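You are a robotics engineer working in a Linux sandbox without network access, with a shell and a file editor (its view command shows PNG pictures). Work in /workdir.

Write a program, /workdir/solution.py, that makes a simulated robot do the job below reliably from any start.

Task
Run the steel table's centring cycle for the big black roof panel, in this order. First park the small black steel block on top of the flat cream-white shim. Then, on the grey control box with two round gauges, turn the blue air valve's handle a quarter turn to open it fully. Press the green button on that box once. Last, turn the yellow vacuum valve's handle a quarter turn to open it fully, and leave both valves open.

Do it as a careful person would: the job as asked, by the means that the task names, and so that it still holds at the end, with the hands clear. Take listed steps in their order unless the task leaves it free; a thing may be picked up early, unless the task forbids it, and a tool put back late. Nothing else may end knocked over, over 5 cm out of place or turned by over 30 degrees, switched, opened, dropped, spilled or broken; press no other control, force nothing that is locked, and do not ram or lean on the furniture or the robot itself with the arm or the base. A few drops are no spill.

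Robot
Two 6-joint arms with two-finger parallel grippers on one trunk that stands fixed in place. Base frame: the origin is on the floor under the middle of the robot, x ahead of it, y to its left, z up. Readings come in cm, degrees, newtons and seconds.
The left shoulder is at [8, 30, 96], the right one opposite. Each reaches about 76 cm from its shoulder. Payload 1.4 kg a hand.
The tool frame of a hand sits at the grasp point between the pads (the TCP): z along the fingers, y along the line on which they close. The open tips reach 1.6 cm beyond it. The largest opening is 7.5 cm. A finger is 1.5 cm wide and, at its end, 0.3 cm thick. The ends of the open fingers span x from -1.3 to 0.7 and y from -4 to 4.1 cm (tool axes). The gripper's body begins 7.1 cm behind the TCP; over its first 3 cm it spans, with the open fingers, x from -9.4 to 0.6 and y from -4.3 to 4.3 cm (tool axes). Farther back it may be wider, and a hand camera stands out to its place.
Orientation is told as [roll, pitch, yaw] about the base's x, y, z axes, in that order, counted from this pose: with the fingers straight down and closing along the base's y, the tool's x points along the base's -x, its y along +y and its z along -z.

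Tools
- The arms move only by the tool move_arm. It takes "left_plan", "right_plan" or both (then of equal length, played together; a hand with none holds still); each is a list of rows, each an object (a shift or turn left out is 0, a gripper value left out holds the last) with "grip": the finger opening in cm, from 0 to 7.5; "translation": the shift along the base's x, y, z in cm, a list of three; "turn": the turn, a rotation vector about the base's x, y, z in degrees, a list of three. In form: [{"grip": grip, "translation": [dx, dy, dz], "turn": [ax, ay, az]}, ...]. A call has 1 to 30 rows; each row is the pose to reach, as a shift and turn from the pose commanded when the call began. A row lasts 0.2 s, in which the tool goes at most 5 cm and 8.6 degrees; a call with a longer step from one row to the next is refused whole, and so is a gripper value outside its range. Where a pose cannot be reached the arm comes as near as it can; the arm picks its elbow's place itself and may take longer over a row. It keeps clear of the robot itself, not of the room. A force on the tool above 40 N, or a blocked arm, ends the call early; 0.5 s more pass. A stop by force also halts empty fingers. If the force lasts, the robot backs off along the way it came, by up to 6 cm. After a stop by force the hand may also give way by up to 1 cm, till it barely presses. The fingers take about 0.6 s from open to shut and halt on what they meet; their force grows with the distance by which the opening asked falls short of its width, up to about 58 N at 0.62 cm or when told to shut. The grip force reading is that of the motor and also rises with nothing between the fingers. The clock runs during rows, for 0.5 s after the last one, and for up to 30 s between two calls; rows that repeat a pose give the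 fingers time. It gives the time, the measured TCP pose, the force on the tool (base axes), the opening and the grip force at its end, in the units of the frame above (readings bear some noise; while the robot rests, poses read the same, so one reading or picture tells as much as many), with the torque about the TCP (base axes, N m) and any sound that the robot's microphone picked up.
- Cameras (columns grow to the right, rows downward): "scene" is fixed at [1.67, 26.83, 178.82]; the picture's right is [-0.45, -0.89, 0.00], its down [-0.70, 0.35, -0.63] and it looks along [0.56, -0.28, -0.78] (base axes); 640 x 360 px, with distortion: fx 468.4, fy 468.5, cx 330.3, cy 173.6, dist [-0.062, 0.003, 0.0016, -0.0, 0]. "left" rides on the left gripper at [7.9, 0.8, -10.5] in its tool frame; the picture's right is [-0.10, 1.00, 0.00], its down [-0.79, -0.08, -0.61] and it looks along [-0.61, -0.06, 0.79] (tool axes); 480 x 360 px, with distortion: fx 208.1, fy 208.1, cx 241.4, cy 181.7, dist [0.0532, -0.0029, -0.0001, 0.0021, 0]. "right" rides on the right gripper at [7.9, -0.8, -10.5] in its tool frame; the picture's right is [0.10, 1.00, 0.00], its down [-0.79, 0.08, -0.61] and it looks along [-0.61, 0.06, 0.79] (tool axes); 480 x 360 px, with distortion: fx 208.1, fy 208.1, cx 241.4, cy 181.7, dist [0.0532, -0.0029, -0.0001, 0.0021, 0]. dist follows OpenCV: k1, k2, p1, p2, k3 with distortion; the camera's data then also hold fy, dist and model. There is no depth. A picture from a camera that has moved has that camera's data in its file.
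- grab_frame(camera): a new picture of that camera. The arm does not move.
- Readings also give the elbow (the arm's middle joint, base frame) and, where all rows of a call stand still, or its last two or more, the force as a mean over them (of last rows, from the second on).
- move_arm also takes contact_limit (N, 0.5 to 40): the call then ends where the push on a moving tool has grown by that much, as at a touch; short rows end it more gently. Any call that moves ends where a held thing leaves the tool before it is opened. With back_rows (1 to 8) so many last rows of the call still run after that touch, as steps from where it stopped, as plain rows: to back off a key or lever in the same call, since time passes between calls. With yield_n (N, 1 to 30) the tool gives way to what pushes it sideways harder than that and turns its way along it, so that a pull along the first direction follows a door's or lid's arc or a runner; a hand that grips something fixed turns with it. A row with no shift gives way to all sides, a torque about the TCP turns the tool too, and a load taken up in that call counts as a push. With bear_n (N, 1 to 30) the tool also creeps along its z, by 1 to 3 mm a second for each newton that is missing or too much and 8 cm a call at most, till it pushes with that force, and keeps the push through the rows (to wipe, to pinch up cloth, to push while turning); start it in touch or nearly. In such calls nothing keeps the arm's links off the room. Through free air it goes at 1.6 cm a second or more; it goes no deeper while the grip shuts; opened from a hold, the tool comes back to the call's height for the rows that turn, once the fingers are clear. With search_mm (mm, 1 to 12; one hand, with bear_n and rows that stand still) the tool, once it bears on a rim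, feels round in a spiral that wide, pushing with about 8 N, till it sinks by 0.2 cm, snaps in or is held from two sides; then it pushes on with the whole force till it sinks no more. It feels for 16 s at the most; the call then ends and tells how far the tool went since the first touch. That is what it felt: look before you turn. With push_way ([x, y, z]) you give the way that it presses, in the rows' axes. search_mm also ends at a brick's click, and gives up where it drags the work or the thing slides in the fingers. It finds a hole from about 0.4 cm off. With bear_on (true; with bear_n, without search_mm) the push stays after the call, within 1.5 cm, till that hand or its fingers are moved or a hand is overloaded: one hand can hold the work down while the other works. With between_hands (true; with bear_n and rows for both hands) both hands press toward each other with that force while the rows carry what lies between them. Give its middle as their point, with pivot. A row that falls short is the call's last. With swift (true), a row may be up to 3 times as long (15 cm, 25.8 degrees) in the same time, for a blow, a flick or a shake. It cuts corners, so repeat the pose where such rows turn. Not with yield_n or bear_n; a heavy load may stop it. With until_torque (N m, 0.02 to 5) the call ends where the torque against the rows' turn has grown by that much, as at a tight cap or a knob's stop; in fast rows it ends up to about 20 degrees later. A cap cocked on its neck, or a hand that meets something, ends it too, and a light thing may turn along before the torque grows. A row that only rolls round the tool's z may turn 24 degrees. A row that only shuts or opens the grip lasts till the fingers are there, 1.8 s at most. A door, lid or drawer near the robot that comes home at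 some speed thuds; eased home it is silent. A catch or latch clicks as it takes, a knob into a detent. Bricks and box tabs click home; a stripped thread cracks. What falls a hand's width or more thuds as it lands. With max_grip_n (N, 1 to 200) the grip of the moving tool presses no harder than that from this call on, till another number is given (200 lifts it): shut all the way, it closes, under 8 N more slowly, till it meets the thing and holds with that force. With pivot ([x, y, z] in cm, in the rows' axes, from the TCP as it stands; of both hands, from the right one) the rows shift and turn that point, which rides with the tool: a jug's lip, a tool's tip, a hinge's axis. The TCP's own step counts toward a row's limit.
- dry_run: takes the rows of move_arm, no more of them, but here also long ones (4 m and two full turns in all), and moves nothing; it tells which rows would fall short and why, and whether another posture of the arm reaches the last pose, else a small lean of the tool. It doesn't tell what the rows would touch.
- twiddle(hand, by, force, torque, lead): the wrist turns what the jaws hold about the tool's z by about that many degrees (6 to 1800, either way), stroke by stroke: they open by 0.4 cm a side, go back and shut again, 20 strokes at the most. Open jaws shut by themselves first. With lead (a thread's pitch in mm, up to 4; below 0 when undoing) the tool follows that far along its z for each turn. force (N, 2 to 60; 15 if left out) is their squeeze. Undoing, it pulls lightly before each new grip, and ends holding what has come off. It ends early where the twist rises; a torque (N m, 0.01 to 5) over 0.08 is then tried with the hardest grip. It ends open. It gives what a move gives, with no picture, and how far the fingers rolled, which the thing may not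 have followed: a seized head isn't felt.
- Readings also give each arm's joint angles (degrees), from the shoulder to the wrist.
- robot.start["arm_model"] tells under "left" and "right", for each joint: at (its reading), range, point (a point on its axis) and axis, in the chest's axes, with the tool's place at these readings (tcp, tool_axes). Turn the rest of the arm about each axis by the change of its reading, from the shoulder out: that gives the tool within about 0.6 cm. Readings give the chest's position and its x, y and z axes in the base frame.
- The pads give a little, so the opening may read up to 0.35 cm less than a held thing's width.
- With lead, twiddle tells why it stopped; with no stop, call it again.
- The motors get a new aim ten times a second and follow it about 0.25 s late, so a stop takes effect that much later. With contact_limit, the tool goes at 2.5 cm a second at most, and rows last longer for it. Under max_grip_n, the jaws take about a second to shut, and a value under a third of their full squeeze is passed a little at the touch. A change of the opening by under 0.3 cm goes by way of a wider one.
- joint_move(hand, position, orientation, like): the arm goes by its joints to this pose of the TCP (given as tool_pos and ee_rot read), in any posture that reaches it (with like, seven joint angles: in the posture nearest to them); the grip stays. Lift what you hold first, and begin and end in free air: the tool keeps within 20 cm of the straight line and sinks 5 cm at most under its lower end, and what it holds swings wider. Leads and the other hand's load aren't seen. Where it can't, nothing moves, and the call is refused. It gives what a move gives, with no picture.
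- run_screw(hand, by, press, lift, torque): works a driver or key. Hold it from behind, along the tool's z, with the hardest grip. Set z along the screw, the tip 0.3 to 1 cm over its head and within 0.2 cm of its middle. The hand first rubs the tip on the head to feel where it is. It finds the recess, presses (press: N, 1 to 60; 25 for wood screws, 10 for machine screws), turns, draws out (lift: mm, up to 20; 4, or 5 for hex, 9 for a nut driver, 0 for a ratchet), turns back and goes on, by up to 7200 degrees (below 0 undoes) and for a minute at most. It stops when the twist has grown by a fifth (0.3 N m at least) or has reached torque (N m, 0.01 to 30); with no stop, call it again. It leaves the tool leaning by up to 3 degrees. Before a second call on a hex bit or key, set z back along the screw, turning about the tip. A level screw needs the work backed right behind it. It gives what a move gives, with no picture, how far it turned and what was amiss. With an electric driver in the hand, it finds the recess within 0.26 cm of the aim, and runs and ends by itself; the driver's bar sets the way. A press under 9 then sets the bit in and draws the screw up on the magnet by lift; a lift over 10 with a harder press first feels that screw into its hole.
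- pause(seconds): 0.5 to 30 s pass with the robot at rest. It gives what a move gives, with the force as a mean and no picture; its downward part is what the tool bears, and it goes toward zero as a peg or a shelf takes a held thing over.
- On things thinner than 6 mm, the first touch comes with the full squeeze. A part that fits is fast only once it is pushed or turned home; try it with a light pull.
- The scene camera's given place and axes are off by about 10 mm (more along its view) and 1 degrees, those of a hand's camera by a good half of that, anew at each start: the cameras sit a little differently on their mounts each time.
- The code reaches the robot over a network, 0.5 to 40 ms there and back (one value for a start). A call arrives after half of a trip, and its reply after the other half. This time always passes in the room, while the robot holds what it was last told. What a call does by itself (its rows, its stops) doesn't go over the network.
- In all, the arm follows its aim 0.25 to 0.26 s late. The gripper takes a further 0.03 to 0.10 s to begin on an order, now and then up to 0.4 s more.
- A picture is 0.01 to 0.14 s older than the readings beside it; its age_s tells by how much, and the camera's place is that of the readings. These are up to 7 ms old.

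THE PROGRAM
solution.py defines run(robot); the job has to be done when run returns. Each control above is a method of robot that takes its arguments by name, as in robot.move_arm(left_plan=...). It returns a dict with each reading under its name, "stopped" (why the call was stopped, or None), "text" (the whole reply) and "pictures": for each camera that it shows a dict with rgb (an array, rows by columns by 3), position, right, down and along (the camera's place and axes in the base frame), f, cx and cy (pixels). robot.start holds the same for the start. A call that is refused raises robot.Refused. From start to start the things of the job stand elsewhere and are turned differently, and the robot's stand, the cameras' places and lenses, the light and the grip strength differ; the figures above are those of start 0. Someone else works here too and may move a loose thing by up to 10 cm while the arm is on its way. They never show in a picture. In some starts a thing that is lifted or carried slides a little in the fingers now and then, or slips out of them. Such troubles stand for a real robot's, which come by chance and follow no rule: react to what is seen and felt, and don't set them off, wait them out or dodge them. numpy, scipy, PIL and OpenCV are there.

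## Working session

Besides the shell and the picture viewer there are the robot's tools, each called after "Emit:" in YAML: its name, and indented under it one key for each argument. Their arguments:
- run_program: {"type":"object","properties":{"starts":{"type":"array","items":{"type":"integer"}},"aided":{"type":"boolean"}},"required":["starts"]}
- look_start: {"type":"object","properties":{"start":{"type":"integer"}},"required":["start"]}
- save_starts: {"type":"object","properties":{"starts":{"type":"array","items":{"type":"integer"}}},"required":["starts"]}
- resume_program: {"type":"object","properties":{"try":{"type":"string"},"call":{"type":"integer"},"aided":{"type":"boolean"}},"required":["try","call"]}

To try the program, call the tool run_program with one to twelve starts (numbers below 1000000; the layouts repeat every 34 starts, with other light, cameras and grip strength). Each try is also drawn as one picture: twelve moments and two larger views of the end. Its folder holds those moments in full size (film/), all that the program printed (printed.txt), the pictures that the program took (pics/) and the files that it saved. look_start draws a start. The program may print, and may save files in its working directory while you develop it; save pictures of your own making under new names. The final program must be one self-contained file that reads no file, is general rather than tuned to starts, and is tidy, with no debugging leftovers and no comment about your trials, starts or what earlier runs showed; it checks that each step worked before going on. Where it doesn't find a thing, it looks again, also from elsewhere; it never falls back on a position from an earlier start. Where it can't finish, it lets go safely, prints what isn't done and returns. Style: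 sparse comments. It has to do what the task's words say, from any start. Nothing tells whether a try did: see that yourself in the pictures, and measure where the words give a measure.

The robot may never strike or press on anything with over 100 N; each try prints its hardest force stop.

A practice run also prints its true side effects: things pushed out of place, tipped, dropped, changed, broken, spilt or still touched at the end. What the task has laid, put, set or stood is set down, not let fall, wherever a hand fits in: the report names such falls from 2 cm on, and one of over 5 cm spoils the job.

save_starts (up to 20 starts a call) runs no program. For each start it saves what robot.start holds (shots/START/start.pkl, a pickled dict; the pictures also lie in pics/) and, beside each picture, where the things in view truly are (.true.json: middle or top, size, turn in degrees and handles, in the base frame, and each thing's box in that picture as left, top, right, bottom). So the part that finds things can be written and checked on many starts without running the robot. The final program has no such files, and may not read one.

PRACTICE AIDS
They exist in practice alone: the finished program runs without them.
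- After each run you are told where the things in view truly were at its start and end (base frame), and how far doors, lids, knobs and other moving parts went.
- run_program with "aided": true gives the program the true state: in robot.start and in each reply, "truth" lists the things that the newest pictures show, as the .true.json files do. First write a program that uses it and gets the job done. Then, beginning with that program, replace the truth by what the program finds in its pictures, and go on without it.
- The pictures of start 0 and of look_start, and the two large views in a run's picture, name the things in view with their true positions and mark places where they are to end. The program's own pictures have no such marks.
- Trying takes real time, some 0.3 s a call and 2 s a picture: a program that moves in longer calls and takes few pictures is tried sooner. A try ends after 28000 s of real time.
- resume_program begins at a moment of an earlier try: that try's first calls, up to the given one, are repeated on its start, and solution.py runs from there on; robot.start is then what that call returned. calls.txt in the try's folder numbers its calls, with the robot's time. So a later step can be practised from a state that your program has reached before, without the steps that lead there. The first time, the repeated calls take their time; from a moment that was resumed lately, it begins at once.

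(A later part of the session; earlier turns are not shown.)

View /workdir/v/m0.png

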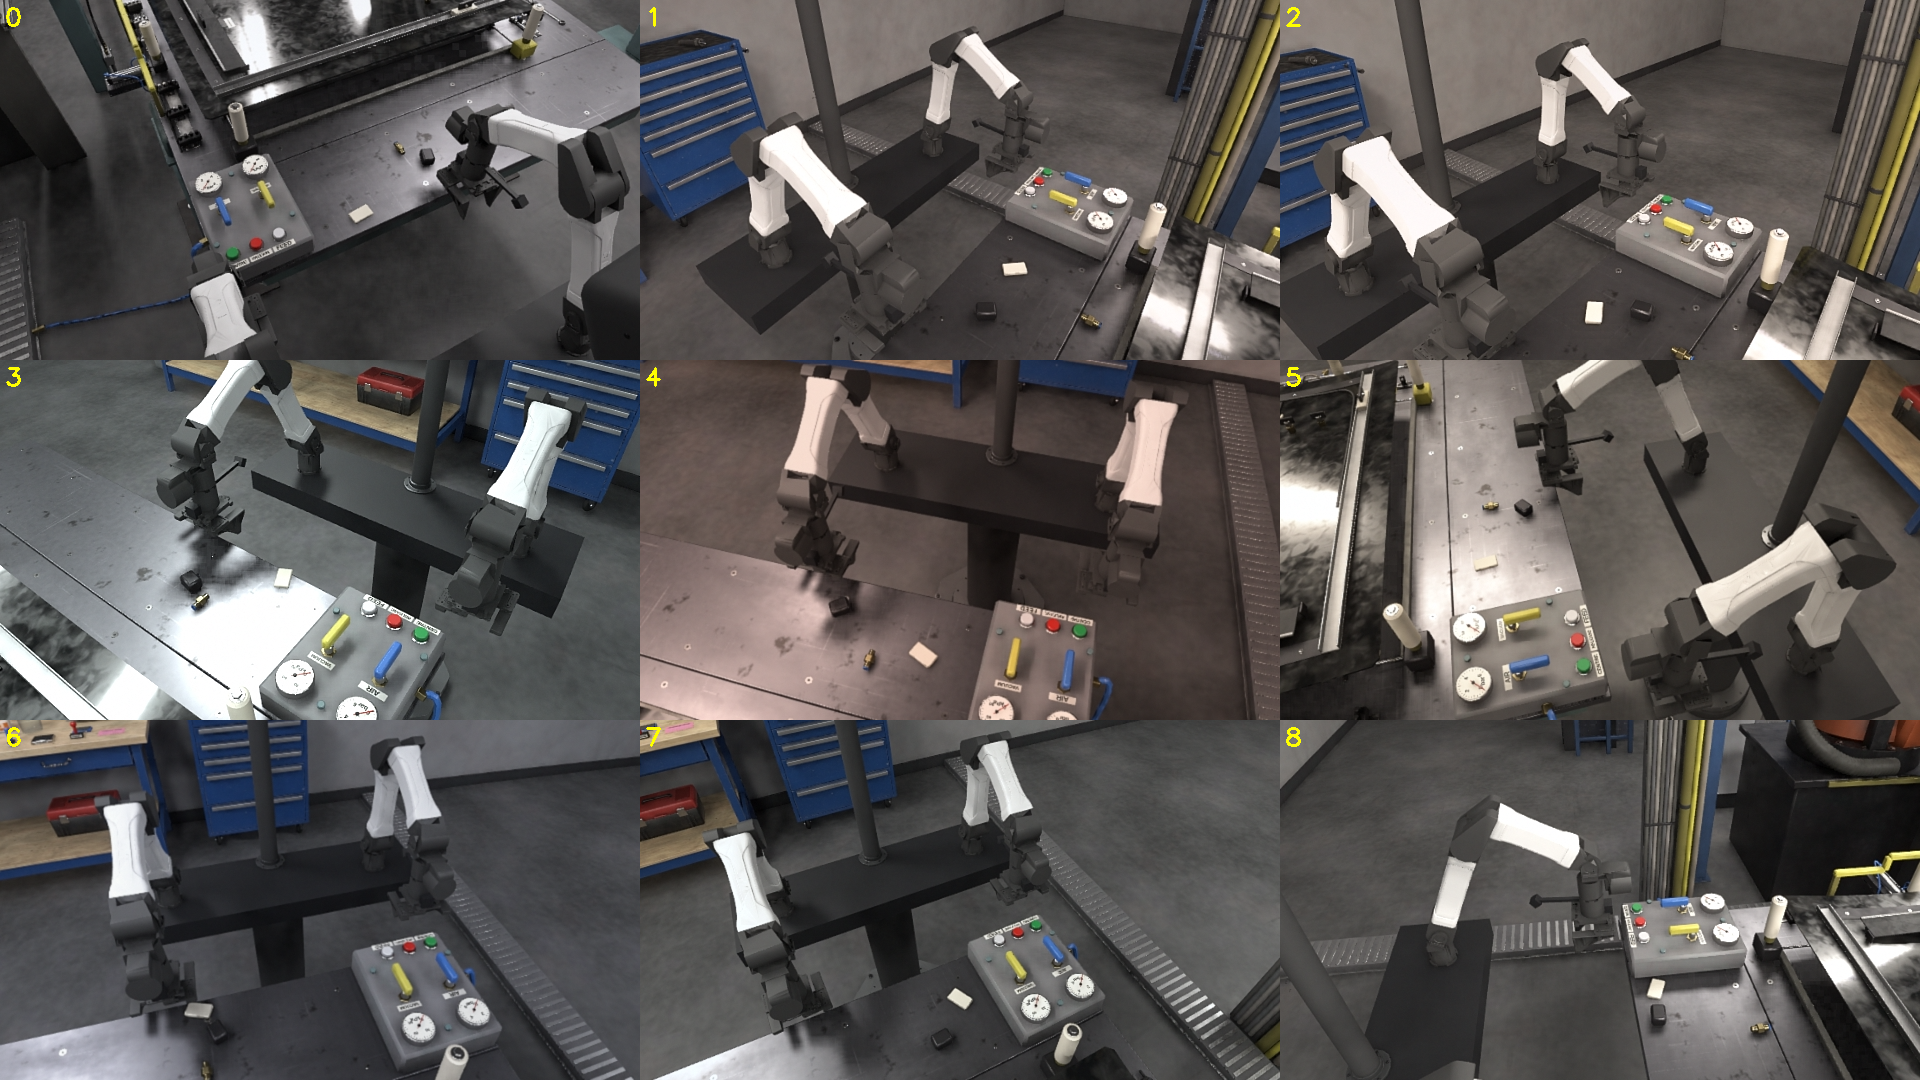

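```bash
cd /workdir; python3 -c "
import json,pickle
for i in range(34):
    t=json.load(open(f'shots/{i}/pics/000_scene.true.json'))['things']
    d={x['name']:x for x in t}
    def g(n,k='centre'):
        return d[n].get(k) if n in d else None
    print(i,'blk',g('setting block'),g('setting block','yaw'),g('setting block','size'),'shim',g('nylon shim'),g('nylon shim','yaw'),g('nylon shim','size'),'un',g('brass air union'),g('brass air union','yaw'))
    print('     air',g('air valve','pivot'),g('air valve','handles'),g('air valve','now'),g('air valve','axis'),'vac',g('vacuum valve','pivot'),g('vacuum valve','handles'),g('vacuum valve','now'),'grn',g('green centre button','handles'), set(d)-{'setting block','nylon shim','brass air union','air valve','vacuum valve','green centre button','red release button','white feed button','centring pusher','gauge needle'})
"
```

```text
0 blk [56.4, -26.9, 91.2] 161.0 [4.0, 3.0, 2.5] shim [49.6, -4.5, 90.4] 96.0 [5.0, 3.0, 0.8] un [62.0, -22.5, 90.9] 0.0
     air [60.5, 23.5, 96.3] [[57.0, 23.5, 98.9]] 0.0 [0.0, 0.0, 1.0] vac [60.5, 14.0, 96.3] [[57.0, 14.0, 98.9]] 0.0 grn [[49.5, 25.0, 97.3]] set()
1 blk [57.3, -17.5, 91.2] 36.0 [4.0, 3.0, 2.5] shim [56.3, -4.3, 90.4] 40.0 [5.0, 3.0, 0.8] un [74.7, -8.0, 90.9] 0.0
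     air [60.5, 23.5, 96.3] [[57.0, 23.5, 98.9]] 0.0 [0.0, 0.0, 1.0] vac [60.5, 14.0, 96.3] [[57.0, 14.0, 98.9]] 0.0 grn [[49.5, 25.0, 97.3]] set()
2 blk [61.3, -3.9, 91.2] -164.0 [4.0, 3.0, 2.5] shim [54.0, -8.8, 90.4] 124.0 [5.0, 3.0, 0.8] un [71.7, -8.0, 90.9] 0.0
     air [60.5, 23.5, 96.3] [[57.0, 23.5, 98.9]] 0.0 [0.0, 0.0, 1.0] vac [60.5, 14.0, 96.3] [[57.0, 14.0, 98.9]] 0.0 grn [[49.5, 25.0, 97.3]] set()
3 blk [59.6, -20.0, 91.2] 79.0 [4.0, 3.0, 2.5] shim [47.8, -5.8, 90.4] 27.0 [5.0, 3.0, 0.8] un [62.0, -14.8, 90.9] 0.0
     air [60.5, 23.5, 96.3] [[57.0, 23.5, 98.9]] 0.0 [0.0, 0.0, 1.0] vac [60.5, 14.0, 96.3] [[57.0, 14.0, 98.9]] 0.0 grn [[49.5, 25.0, 97.3]] set()
4 blk [53.1, -22.6, 91.2] -53.0 [4.0, 3.0, 2.5] shim [58.5, -3.1, 90.4] -114.0 [5.0, 3.0, 0.8] un [62.0, -12.8, 90.9] 0.0
     air [60.5, 23.5, 96.3] [[57.0, 23.5, 98.9]] 0.0 [0.0, 0.0, 1.0] vac [60.5, 14.0, 96.3] [[57.0, 14.0, 98.9]] 0.0 grn [[49.5, 25.0, 97.3]] set()
5 blk [54.4, -20.5, 91.2] 124.0 [4.0, 3.0, 2.5] shim [64.8, -6.7, 90.4] -175.0 [5.0, 3.0, 0.8] un [62.0, -23.6, 90.9] 0.0
     air [60.5, 23.5, 96.3] [[57.0, 23.5, 98.9]] 0.0 [0.0, 0.0, 1.0] vac [60.5, 14.0, 96.3] [[57.0, 14.0, 98.9]] 0.0 grn [[49.5, 25.0, 97.3]] set()
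6 blk [54.8, -21.1, 91.2] 20.0 [4.0, 3.0, 2.5] shim [48.2, -24.2, 90.4] 67.0 [5.0, 3.0, 0.8] un [62.0, -23.8, 90.9] 0.0
     air [60.5, 23.5, 96.3] [[57.0, 23.5, 98.9]] 0.0 [0.0, 0.0, 1.0] vac [60.5, 14.0, 96.3] [[57.0, 14.0, 98.9]] 0.0 grn [[49.5, 25.0, 97.3]] set()
7 blk [63.1, -5.6, 91.2] -86.0 [4.0, 3.0, 2.5] shim [55.9, 2.0, 90.4] 28.0 [5.0, 3.0, 0.8] un None None
     air [60.5, 23.5, 96.3] [[57.0, 23.5, 98.9]] 0.0 [0.0, 0.0, 1.0] vac [60.5, 14.0, 96.3] [[57.0, 14.0, 98.9]] 0.0 grn [[49.5, 25.0, 97.3]] set()
8 blk [54.8, 2.6, 91.2] -96.0 [4.0, 3.0, 2.5] shim [55.8, 10.0, 90.4] 66.0 [5.0, 3.0, 0.8] un [74.5, -3.0, 90.9] 0.0
     air [65.5, 28.5, 96.3] [[62.0, 28.5, 98.9]] 0.0 [0.0, 0.0, 1.0] vac [65.5, 19.0, 96.3] [[62.0, 19.0, 98.9]] 0.0 grn [[54.5, 30.0, 97.3]] set()
9 blk [55.4, -16.0, 91.2] 160.0 [4.0, 3.0, 2.5] shim [56.8, -7.5, 90.4] -75.0 [5.0, 3.0, 0.8] un [62.0, -16.8, 90.9] 0.0
     air [60.5, 23.5, 96.3] [[57.0, 23.5, 98.9]] 0.0 [0.0, 0.0, 1.0] vac [60.5, 14.0, 96.3] [[57.0, 14.0, 98.9]] 0.0 grn [[49.5, 25.0, 97.3]] set()
10 blk [61.6, -16.0, 91.2] -161.0 [4.0, 3.0, 2.5] shim [62.5, 8.7, 90.4] 72.0 [5.0, 3.0, 0.8] un [67.0, -11.0, 90.9] 0.0
     air [65.5, 28.5, 96.3] [[62.0, 28.5, 98.9]] 0.0 [0.0, 0.0, 1.0] vac [65.5, 19.0, 96.3] [[62.0, 19.0, 98.9]] 0.0 grn [[54.5, 30.0, 97.3]] set()
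11 blk [61.6, -3.7, 91.2] 95.0 [4.0, 3.0, 2.5] shim [53.3, -6.8, 90.4] -38.0 [5.0, 3.0, 0.8] un [62.0, -12.0, 90.9] 0.0
     air [60.5, 23.5, 96.3] [[57.0, 23.5, 98.9]] 0.0 [0.0, 0.0, 1.0] vac [60.5, 14.0, 96.3] [[57.0, 14.0, 98.9]] 0.0 grn [[49.5, 25.0, 97.3]] set()
12 blk [50.7, -15.6, 91.2] 161.0 [4.0, 3.0, 2.5] shim [55.9, 0.8, 90.4] -102.0 [5.0, 3.0, 0.8] un [62.0, -11.2, 90.9] 0.0
     air [60.5, 23.5, 96.3] [[57.0, 23.5, 98.9]] 0.0 [0.0, 0.0, 1.0] vac [60.5, 14.0, 96.3] [[57.0, 14.0, 98.9]] 0.0 grn [[49.5, 25.0, 97.3]] set()
13 blk [66.5, -16.0, 91.2] 0.0 [4.0, 3.0, 2.5] shim [68.5, -6.6, 90.4] 145.0 [5.0, 3.0, 0.8] un [67.0, -20.3, 90.9] 0.0
     air [65.5, 28.5, 96.3] [[62.0, 28.5, 98.9]] 0.0 [0.0, 0.0, 1.0] vac [65.5, 19.0, 96.3] [[62.0, 19.0, 98.9]] 0.0 grn [[54.5, 30.0, 97.3]] set()
14 blk [59.8, -6.8, 91.2] 150.0 [4.0, 3.0, 2.5] shim [52.1, -13.3, 90.4] 149.0 [5.0, 3.0, 0.8] un [62.0, -12.5, 90.9] 0.0
     air [60.5, 23.5, 96.3] [[57.0, 23.5, 98.9]] 0.0 [0.0, 0.0, 1.0] vac [60.5, 14.0, 96.3] [[57.0, 14.0, 98.9]] 0.0 grn [[49.5, 25.0, 97.3]] set()
15 blk [55.5, -14.3, 91.2] 98.0 [4.0, 3.0, 2.5] shim [50.2, -6.8, 90.4] 135.0 [5.0, 3.0, 0.8] un [62.0, -18.9, 90.9] 0.0
     air [60.5, 23.5, 96.3] [[57.0, 23.5, 98.9]] 0.0 [0.0, 0.0, 1.0] vac [60.5, 14.0, 96.3] [[57.0, 14.0, 98.9]] 0.0 grn [[49.5, 25.0, 97.3]] set()
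16 blk [48.2, -14.6, 91.2] 29.0 [4.0, 3.0, 2.5] shim [59.9, -5.2, 90.4] 122.0 [5.0, 3.0, 0.8] un [62.0, -12.6, 90.9] 0.0
     air [60.5, 23.5, 96.3] [[57.0, 23.5, 98.9]] 0.0 [0.0, 0.0, 1.0] vac [60.5, 14.0, 96.3] [[57.0, 14.0, 98.9]] 0.0 grn [[49.5, 25.0, 97.3]] set()
17 blk [56.5, -11.5, 91.2] -92.0 [4.0, 3.0, 2.5] shim [56.5, 7.4, 90.4] 95.0 [5.0, 3.0, 0.8] un [67.0, 0.5, 90.9] 0.0
     air [65.5, 28.5, 96.3] [[62.0, 28.5, 98.9]] 0.0 [0.0, 0.0, 1.0] vac [65.5, 19.0, 96.3] [[62.0, 19.0, 98.9]] 0.0 grn [[54.5, 30.0, 97.3]] set()
18 blk [55.4, -20.4, 91.2] -145.0 [4.0, 3.0, 2.5] shim [48.5, -5.4, 90.4] -154.0 [5.0, 3.0, 0.8] un [62.0, -22.6, 90.9] 0.0
     air [60.5, 23.5, 96.3] [[57.0, 23.5, 98.9]] 0.0 [0.0, 0.0, 1.0] vac [60.5, 14.0, 96.3] [[57.0, 14.0, 98.9]] 0.0 grn [[49.5, 25.0, 97.3]] set()
19 blk [48.0, -33.5, 91.2] -32.0 [4.0, 3.0, 2.5] shim [51.4, -6.5, 90.4] 140.0 [5.0, 3.0, 0.8] un [62.0, -26.8, 90.9] 0.0
     air [60.5, 23.5, 96.3] [[57.0, 23.5, 98.9]] 0.0 [0.0, 0.0, 1.0] vac [60.5, 14.0, 96.3] [[57.0, 14.0, 98.9]] 0.0 grn [[49.5, 25.0, 97.3]] set()
20 blk [57.1, -19.5, 91.2] -66.0 [4.0, 3.0, 2.5] shim [49.4, -15.2, 90.4] 177.0 [5.0, 3.0, 0.8] un [62.0, -13.7, 90.9] 0.0
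     air [60.5, 23.5, 96.3] [[57.0, 23.5, 98.9]] 0.0 [0.0, 0.0, 1.0] vac [60.5, 14.0, 96.3] [[57.0, 14.0, 98.9]] 0.0 grn [[49.5, 25.0, 97.3]] set()
21 blk [61.4, -7.2, 91.2] -78.0 [4.0, 3.0, 2.5] shim [56.4, 2.6, 90.4] -142.0 [5.0, 3.0, 0.8] un [62.0, -14.0, 90.9] 0.0
     air [60.5, 23.5, 96.3] [[57.0, 23.5, 98.9]] 0.0 [0.0, 0.0, 1.0] vac [60.5, 14.0, 96.3] [[57.0, 14.0, 98.9]] 0.0 grn [[49.5, 25.0, 97.3]] set()
22 blk [53.1, 0.4, 91.2] 22.0 [4.0, 3.0, 2.5] shim [63.6, 1.7, 90.4] 134.0 [5.0, 3.0, 0.8] un [62.0, -14.8, 90.9] 0.0
     air [60.5, 33.5, 96.3] [[57.0, 33.5, 98.9]] 0.0 [0.0, 0.0, 1.0] vac [60.5, 24.0, 96.3] [[57.0, 24.0, 98.9]] 0.0 grn [[49.5, 35.0, 97.3]] set()
23 blk [56.8, -20.8, 91.2] 96.0 [4.0, 3.0, 2.5] shim [57.0, 5.9, 90.4] -46.0 [5.0, 3.0, 0.8] un [67.0, -8.8, 90.9] 0.0
     air [65.5, 28.5, 96.3] [[62.0, 28.5, 98.9]] 0.0 [0.0, 0.0, 1.0] vac [65.5, 19.0, 96.3] [[62.0, 19.0, 98.9]] 0.0 grn [[54.5, 30.0, 97.3]] set()
24 blk [50.1, -18.0, 91.2] 36.0 [4.0, 3.0, 2.5] shim [59.2, 2.1, 90.4] -120.0 [5.0, 3.0, 0.8] un [58.1, -8.0, 90.9] 0.0
     air [60.5, 23.5, 96.3] [[57.0, 23.5, 98.9]] 0.0 [0.0, 0.0, 1.0] vac [60.5, 14.0, 96.3] [[57.0, 14.0, 98.9]] 0.0 grn [[49.5, 25.0, 97.3]] set()
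25 blk [55.5, -21.2, 91.2] 127.0 [4.0, 3.0, 2.5] shim [53.8, 7.7, 90.4] 168.0 [5.0, 3.0, 0.8] un [67.0, -16.3, 90.9] 0.0
     air [65.5, 28.5, 96.3] [[62.0, 28.5, 98.9]] 0.0 [0.0, 0.0, 1.0] vac [65.5, 19.0, 96.3] [[62.0, 19.0, 98.9]] 0.0 grn [[54.5, 30.0, 97.3]] set()
26 blk [51.6, -23.1, 91.2] 41.0 [4.0, 3.0, 2.5] shim [48.4, -1.3, 90.4] 58.0 [5.0, 3.0, 0.8] un [57.0, -17.3, 90.9] 0.0
     air [55.5, 28.5, 96.3] [[52.0, 28.5, 98.9]] 0.0 [0.0, 0.0, 1.0] vac [55.5, 19.0, 96.3] [[52.0, 19.0, 98.9]] 0.0 grn [[44.5, 30.0, 97.3]] set()
27 blk [64.0, -18.0, 91.2] -101.0 [4.0, 3.0, 2.5] shim [63.6, 3.4, 90.4] -14.0 [5.0, 3.0, 0.8] un [78.2, -8.0, 90.9] 0.0
     air [60.5, 23.5, 96.3] [[57.0, 23.5, 98.9]] 0.0 [0.0, 0.0, 1.0] vac [60.5, 14.0, 96.3] [[57.0, 14.0, 98.9]] 0.0 grn [[49.5, 25.0, 97.3]] set()
28 blk [35.2, -50.2, 91.2] -176.0 [4.0, 3.0, 2.5] shim [51.5, -38.5, 90.4] -160.0 [5.0, 3.0, 0.8] un [40.0, -47.7, 90.9] -45.0
     air [66.5, -19.1, 96.3] [[64.0, -16.6, 98.9]] 0.0 [0.0, 0.0, 1.0] vac [59.8, -25.8, 96.3] [[57.3, -23.3, 98.9]] 0.0 grn [[59.8, -10.3, 97.3]] set()
29 blk [51.9, -13.8, 91.2] -20.0 [4.0, 3.0, 2.5] shim [59.7, -7.9, 90.4] 160.0 [5.0, 3.0, 0.8] un [75.0, -8.0, 90.9] 0.0
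     air [60.5, 23.5, 96.3] [[57.0, 23.5, 98.9]] 0.0 [0.0, 0.0, 1.0] vac [60.5, 14.0, 96.3] [[57.0, 14.0, 98.9]] 0.0 grn [[49.5, 25.0, 97.3]] set()
30 blk [65.6, 0.1, 91.2] 176.0 [4.0, 3.0, 2.5] shim [57.5, 0.4, 90.4] -97.0 [5.0, 3.0, 0.8] un [63.3, -8.0, 90.9] 0.0
     air [65.5, 23.5, 96.3] [[62.0, 23.5, 98.9]] 0.0 [0.0, 0.0, 1.0] vac [65.5, 14.0, 96.3] [[62.0, 14.0, 98.9]] 0.0 grn [[54.5, 25.0, 97.3]] set()
31 blk [46.2, -39.1, 91.2] -133.0 [4.0, 3.0, 2.5] shim [52.9, -42.3, 90.4] -49.0 [5.0, 3.0, 0.8] un [57.2, -54.3, 90.9] -45.0
     air [66.5, -19.1, 96.3] [[64.0, -16.6, 98.9]] 0.0 [0.0, 0.0, 1.0] vac [59.8, -25.8, 96.3] [[57.3, -23.3, 98.9]] 0.0 grn [[59.8, -10.3, 97.3]] set()
32 blk [49.3, -19.9, 91.2] -130.0 [4.0, 3.0, 2.5] shim [59.6, 4.4, 90.4] 175.0 [5.0, 3.0, 0.8] un [62.0, -17.2, 90.9] 0.0
     air [60.5, 23.5, 96.3] [[57.0, 23.5, 98.9]] 0.0 [0.0, 0.0, 1.0] vac [60.5, 14.0, 96.3] [[57.0, 14.0, 98.9]] 0.0 grn [[49.5, 25.0, 97.3]] set()
33 blk [48.0, -24.4, 91.2] -136.0 [4.0, 3.0, 2.5] shim [55.7, 1.2, 90.4] 83.0 [5.0, 3.0, 0.8] un [62.0, -18.0, 90.9] 0.0
     air [60.5, 23.5, 96.3] [[57.0, 23.5, 98.9]] 0.0 [0.0, 0.0, 1.0] vac [60.5, 14.0, 96.3] [[57.0, 14.0, 98.9]] 0.0 grn [[49.5, 25.0, 97.3]] set()
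```

View /workdir/v/m9.png

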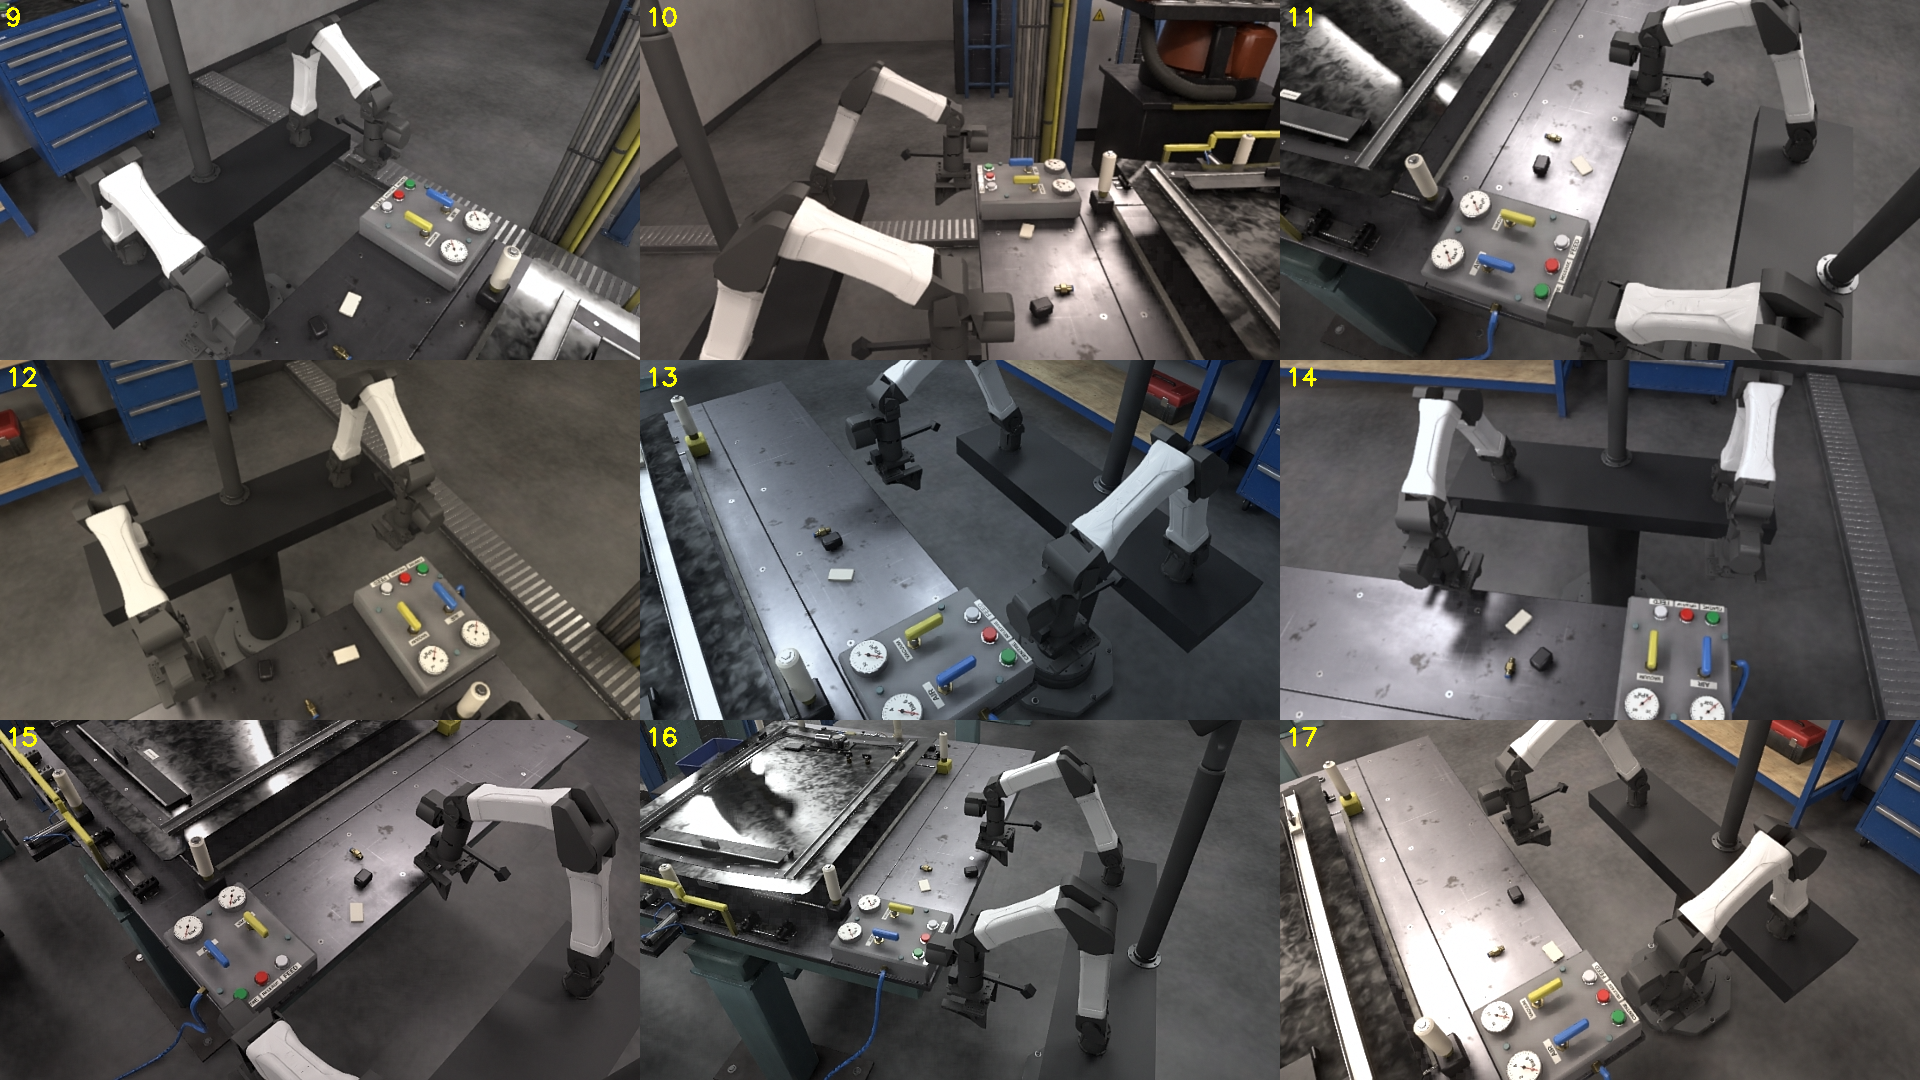

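View /workdir/v/m18.png

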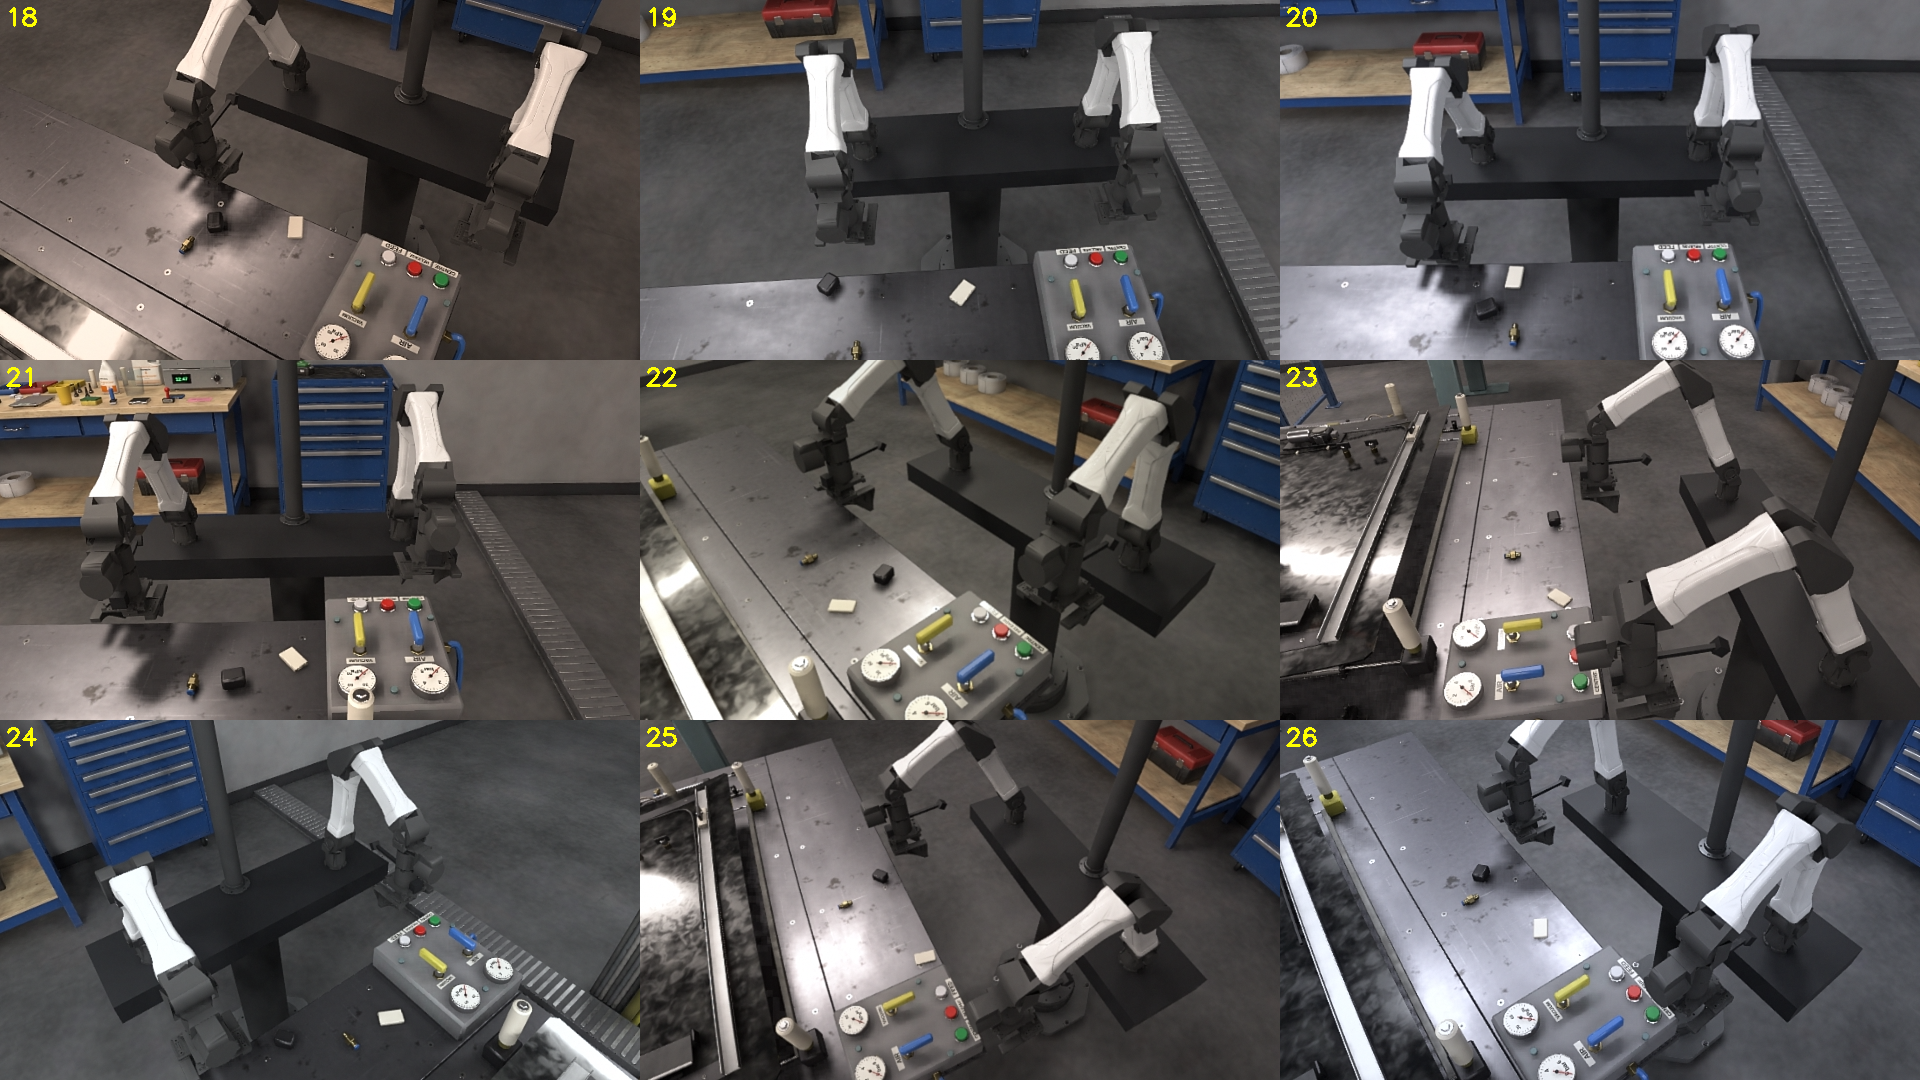

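View /workdir/v/m27.png

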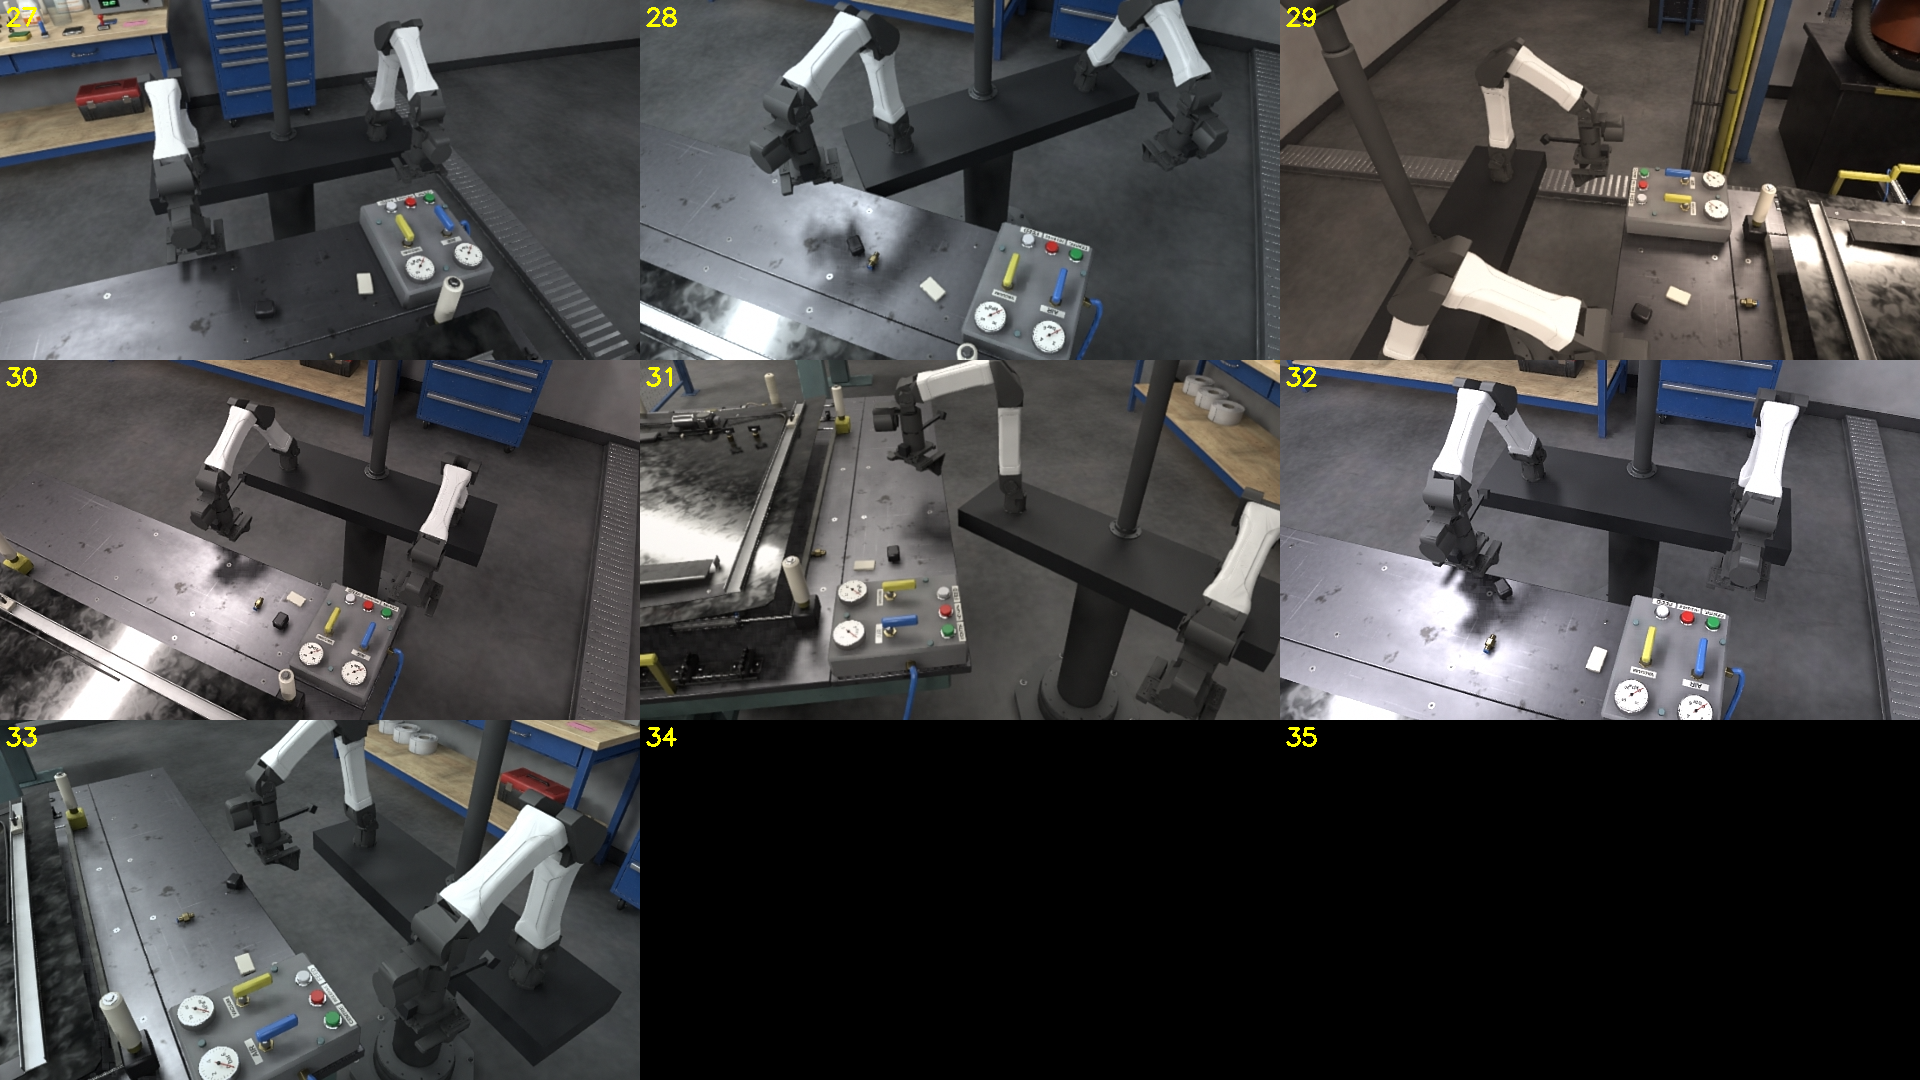

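```bash
cd /workdir; mkdir -p dev; cat > dev/kin0.py <<'E'
import pickle,numpy as np
from scipy.spatial.transform import Rotation as Rot
def fk_chain(m,q):
    R=np.eye(3);t=np.zeros(3);pts=[];axs=[]
    for i in range(7):
        a=np.array(m['axis'][i]);p=np.array(m['point'][i])
        pts.append(R@p+t);axs.append(R@a)
        if not a.any(): continue
        a=a/np.linalg.norm(a)
        Ri=Rot.from_rotvec(a*np.radians(q[i]-m['at'][i])).as_matrix()
        t=t+R@(p-Ri@p);R=R@Ri
    return np.array(pts),np.array(axs),R@np.array(m['tcp'])+t,R@np.array(m['tool_axes']).T
np.set_printoptions(precision=3,suppress=True)
for i in (0,28,14):
    s=pickle.load(open(f'shots/{i}/start.pkl','rb'))
    for h in ('left','right'):
        p,a,t,R=fk_chain(s['arm_model'][h],[0,0,0,90,0,90,0])
        print(i,h,s[h+'_ee_rot'],s[h+'_joint angles']);print(np.hstack([p,a]));print(t);print(R)
E
python3 dev/kin0.py
python3 -c "
import cv2,numpy as np
ims=[]
for i,(x,y) in [(13,(200,0)),(22,(130,20)),(5,(210,0)),(11,(310,0)),(8,(220,100)),(25,(200,30))]:
    im=cv2.imread(f'shots/{i}/pics/000_scene.png')[y:y+150,x:x+150]
    im=(255*(im/255.)**0.6).astype(np.uint8)
    ims.append(cv2.resize(im,None,fx=4,fy=4,interpolation=cv2.INTER_CUBIC))
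cv2.imwrite('v/a.png',np.vstack([np.hstack(ims[:3]),np.hstack(ims[3:])]))
"
```

```text
0 left [-0.4, -0.5, -0.6] [0.3, 7.7, 0.0, 118.2, 53.6, 89.6, -0.3]
[[ 6.    30.    -4.09   0.     0.    -1.   ]
 [ 8.    30.     0.    -0.     1.     0.   ]
 [ 8.    30.     0.     0.     0.     0.   ]
 [ 7.998 29.998 26.398 -0.     1.    -0.   ]
 [32.497 29.996 32.402 -0.     1.    -0.   ]
 [39.905 30.007 36.352  0.    -0.     1.   ]
 [43.428 29.999 32.399 -1.    -0.     0.   ]]
[56.527 30.    27.996]
[[-0. -0.  1.]
 [ 0.  1.  0.]
 [-1. -0. -0.]]
0 right [-0.3, -0.4, 0.0] [-0.2, 26.8, 0.0, 93.2, 59.7, 90.3, -0.3]
[[  6.    -30.     -4.09    0.      0.      1.   ]
 [  8.    -30.002   0.     -0.      1.      0.   ]
 [  8.    -30.002   0.      0.      0.      0.   ]
 [  8.    -29.997  26.395  -0.      1.      0.   ]
 [ 32.498 -29.994  32.395  -0.      1.      0.   ]
 [ 39.895 -29.999  36.346  -0.     -0.     -1.   ]
 [ 43.429 -29.992  32.403   1.      0.     -0.   ]]
[ 56.53  -30.001  27.996]
[[-0. -0.  1.]
 [ 0.  1.  0.]
 [-1. -0. -0.]]
28 left [-0.3, -0.3, -0.4] [0.2, 26.7, 0.0, 93.1, 60.0, 89.7, -0.2]
[[ 6.    30.    -4.09   0.     0.    -1.   ]
 [ 8.    29.997  0.    -0.     1.     0.   ]
 [ 8.    29.997  0.     0.     0.     0.   ]
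 [ 8.001 29.996 26.404 -0.     1.     0.   ]
 [32.497 29.996 32.398 -0.     1.    -0.   ]
 [39.895 29.999 36.356 -0.    -0.     1.   ]
 [43.428 30.004 32.4   -1.    -0.     0.   ]]
[56.529 30.006 28.003]
[[ 0. -0.  1.]
 [-0.  1.  0.]
 [-1. -0. -0.]]
28 right [0.6, 0.2, -0.3] [-53.5, 2.1, 0.0, 102.5, 76.1, 89.8, -53.2]
[[  6.    -30.     -4.09    0.      0.      1.   ]
 [  8.002 -30.002   0.      0.      1.      0.   ]
 [  8.002 -30.002   0.      0.      0.      0.   ]
 [  8.002 -30.     26.398   0.      1.     -0.   ]
 [ 32.503 -30.     32.4     0.      1.      0.   ]
 [ 39.91  -30.002  36.35   -0.     -0.     -1.   ]
 [ 43.433 -29.995  32.396   1.     -0.     -0.   ]]
[ 56.532 -29.996  27.987]
[[-0.  0.  1.]
 [ 0.  1. -0.]
 [-1.  0. -0.]]
14 left [0.3, 0.5, -0.6] [0.3, 7.4, 0.0, 117.6, 55.5, 90.3, -0.3]
[[ 6.    30.    -4.09   0.     0.    -1.   ]
 [ 8.    30.     0.    -0.     1.     0.   ]
 [ 8.    30.     0.     0.     0.     0.   ]
 [ 7.997 29.997 26.402 -0.     1.    -0.   ]
 [32.497 29.996 32.405 -0.     1.    -0.   ]
 [39.904 30.006 36.357 -0.    -0.     1.   ]
 [43.427 30.007 32.406 -1.    -0.    -0.   ]]
[56.535 29.998 28.005]
[[ 0. -0.  1.]
 [ 0.  1.  0.]
 [-1.  0.  0.]]
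14 right [0.4, -0.2, 0.2] [-0.1, 26.8, 0.0, 93.2, 59.7, 89.6, -0.3]
[[  6.    -30.     -4.09    0.      0.      1.   ]
 [  8.    -29.997   0.     -0.      1.      0.   ]
 [  8.    -29.997   0.      0.      0.      0.   ]
 [  7.995 -29.999  26.404  -0.      1.      0.   ]
 [ 32.502 -29.991  32.404  -0.      1.      0.   ]
 [ 39.899 -29.994  36.352  -0.     -0.     -1.   ]
 [ 43.432 -29.996  32.396   1.     -0.     -0.   ]]
[ 56.533 -29.998  27.999]
[[ 0.  0.  1.]
 [-0.  1. -0.]
 [-1. -0. -0.]]
```

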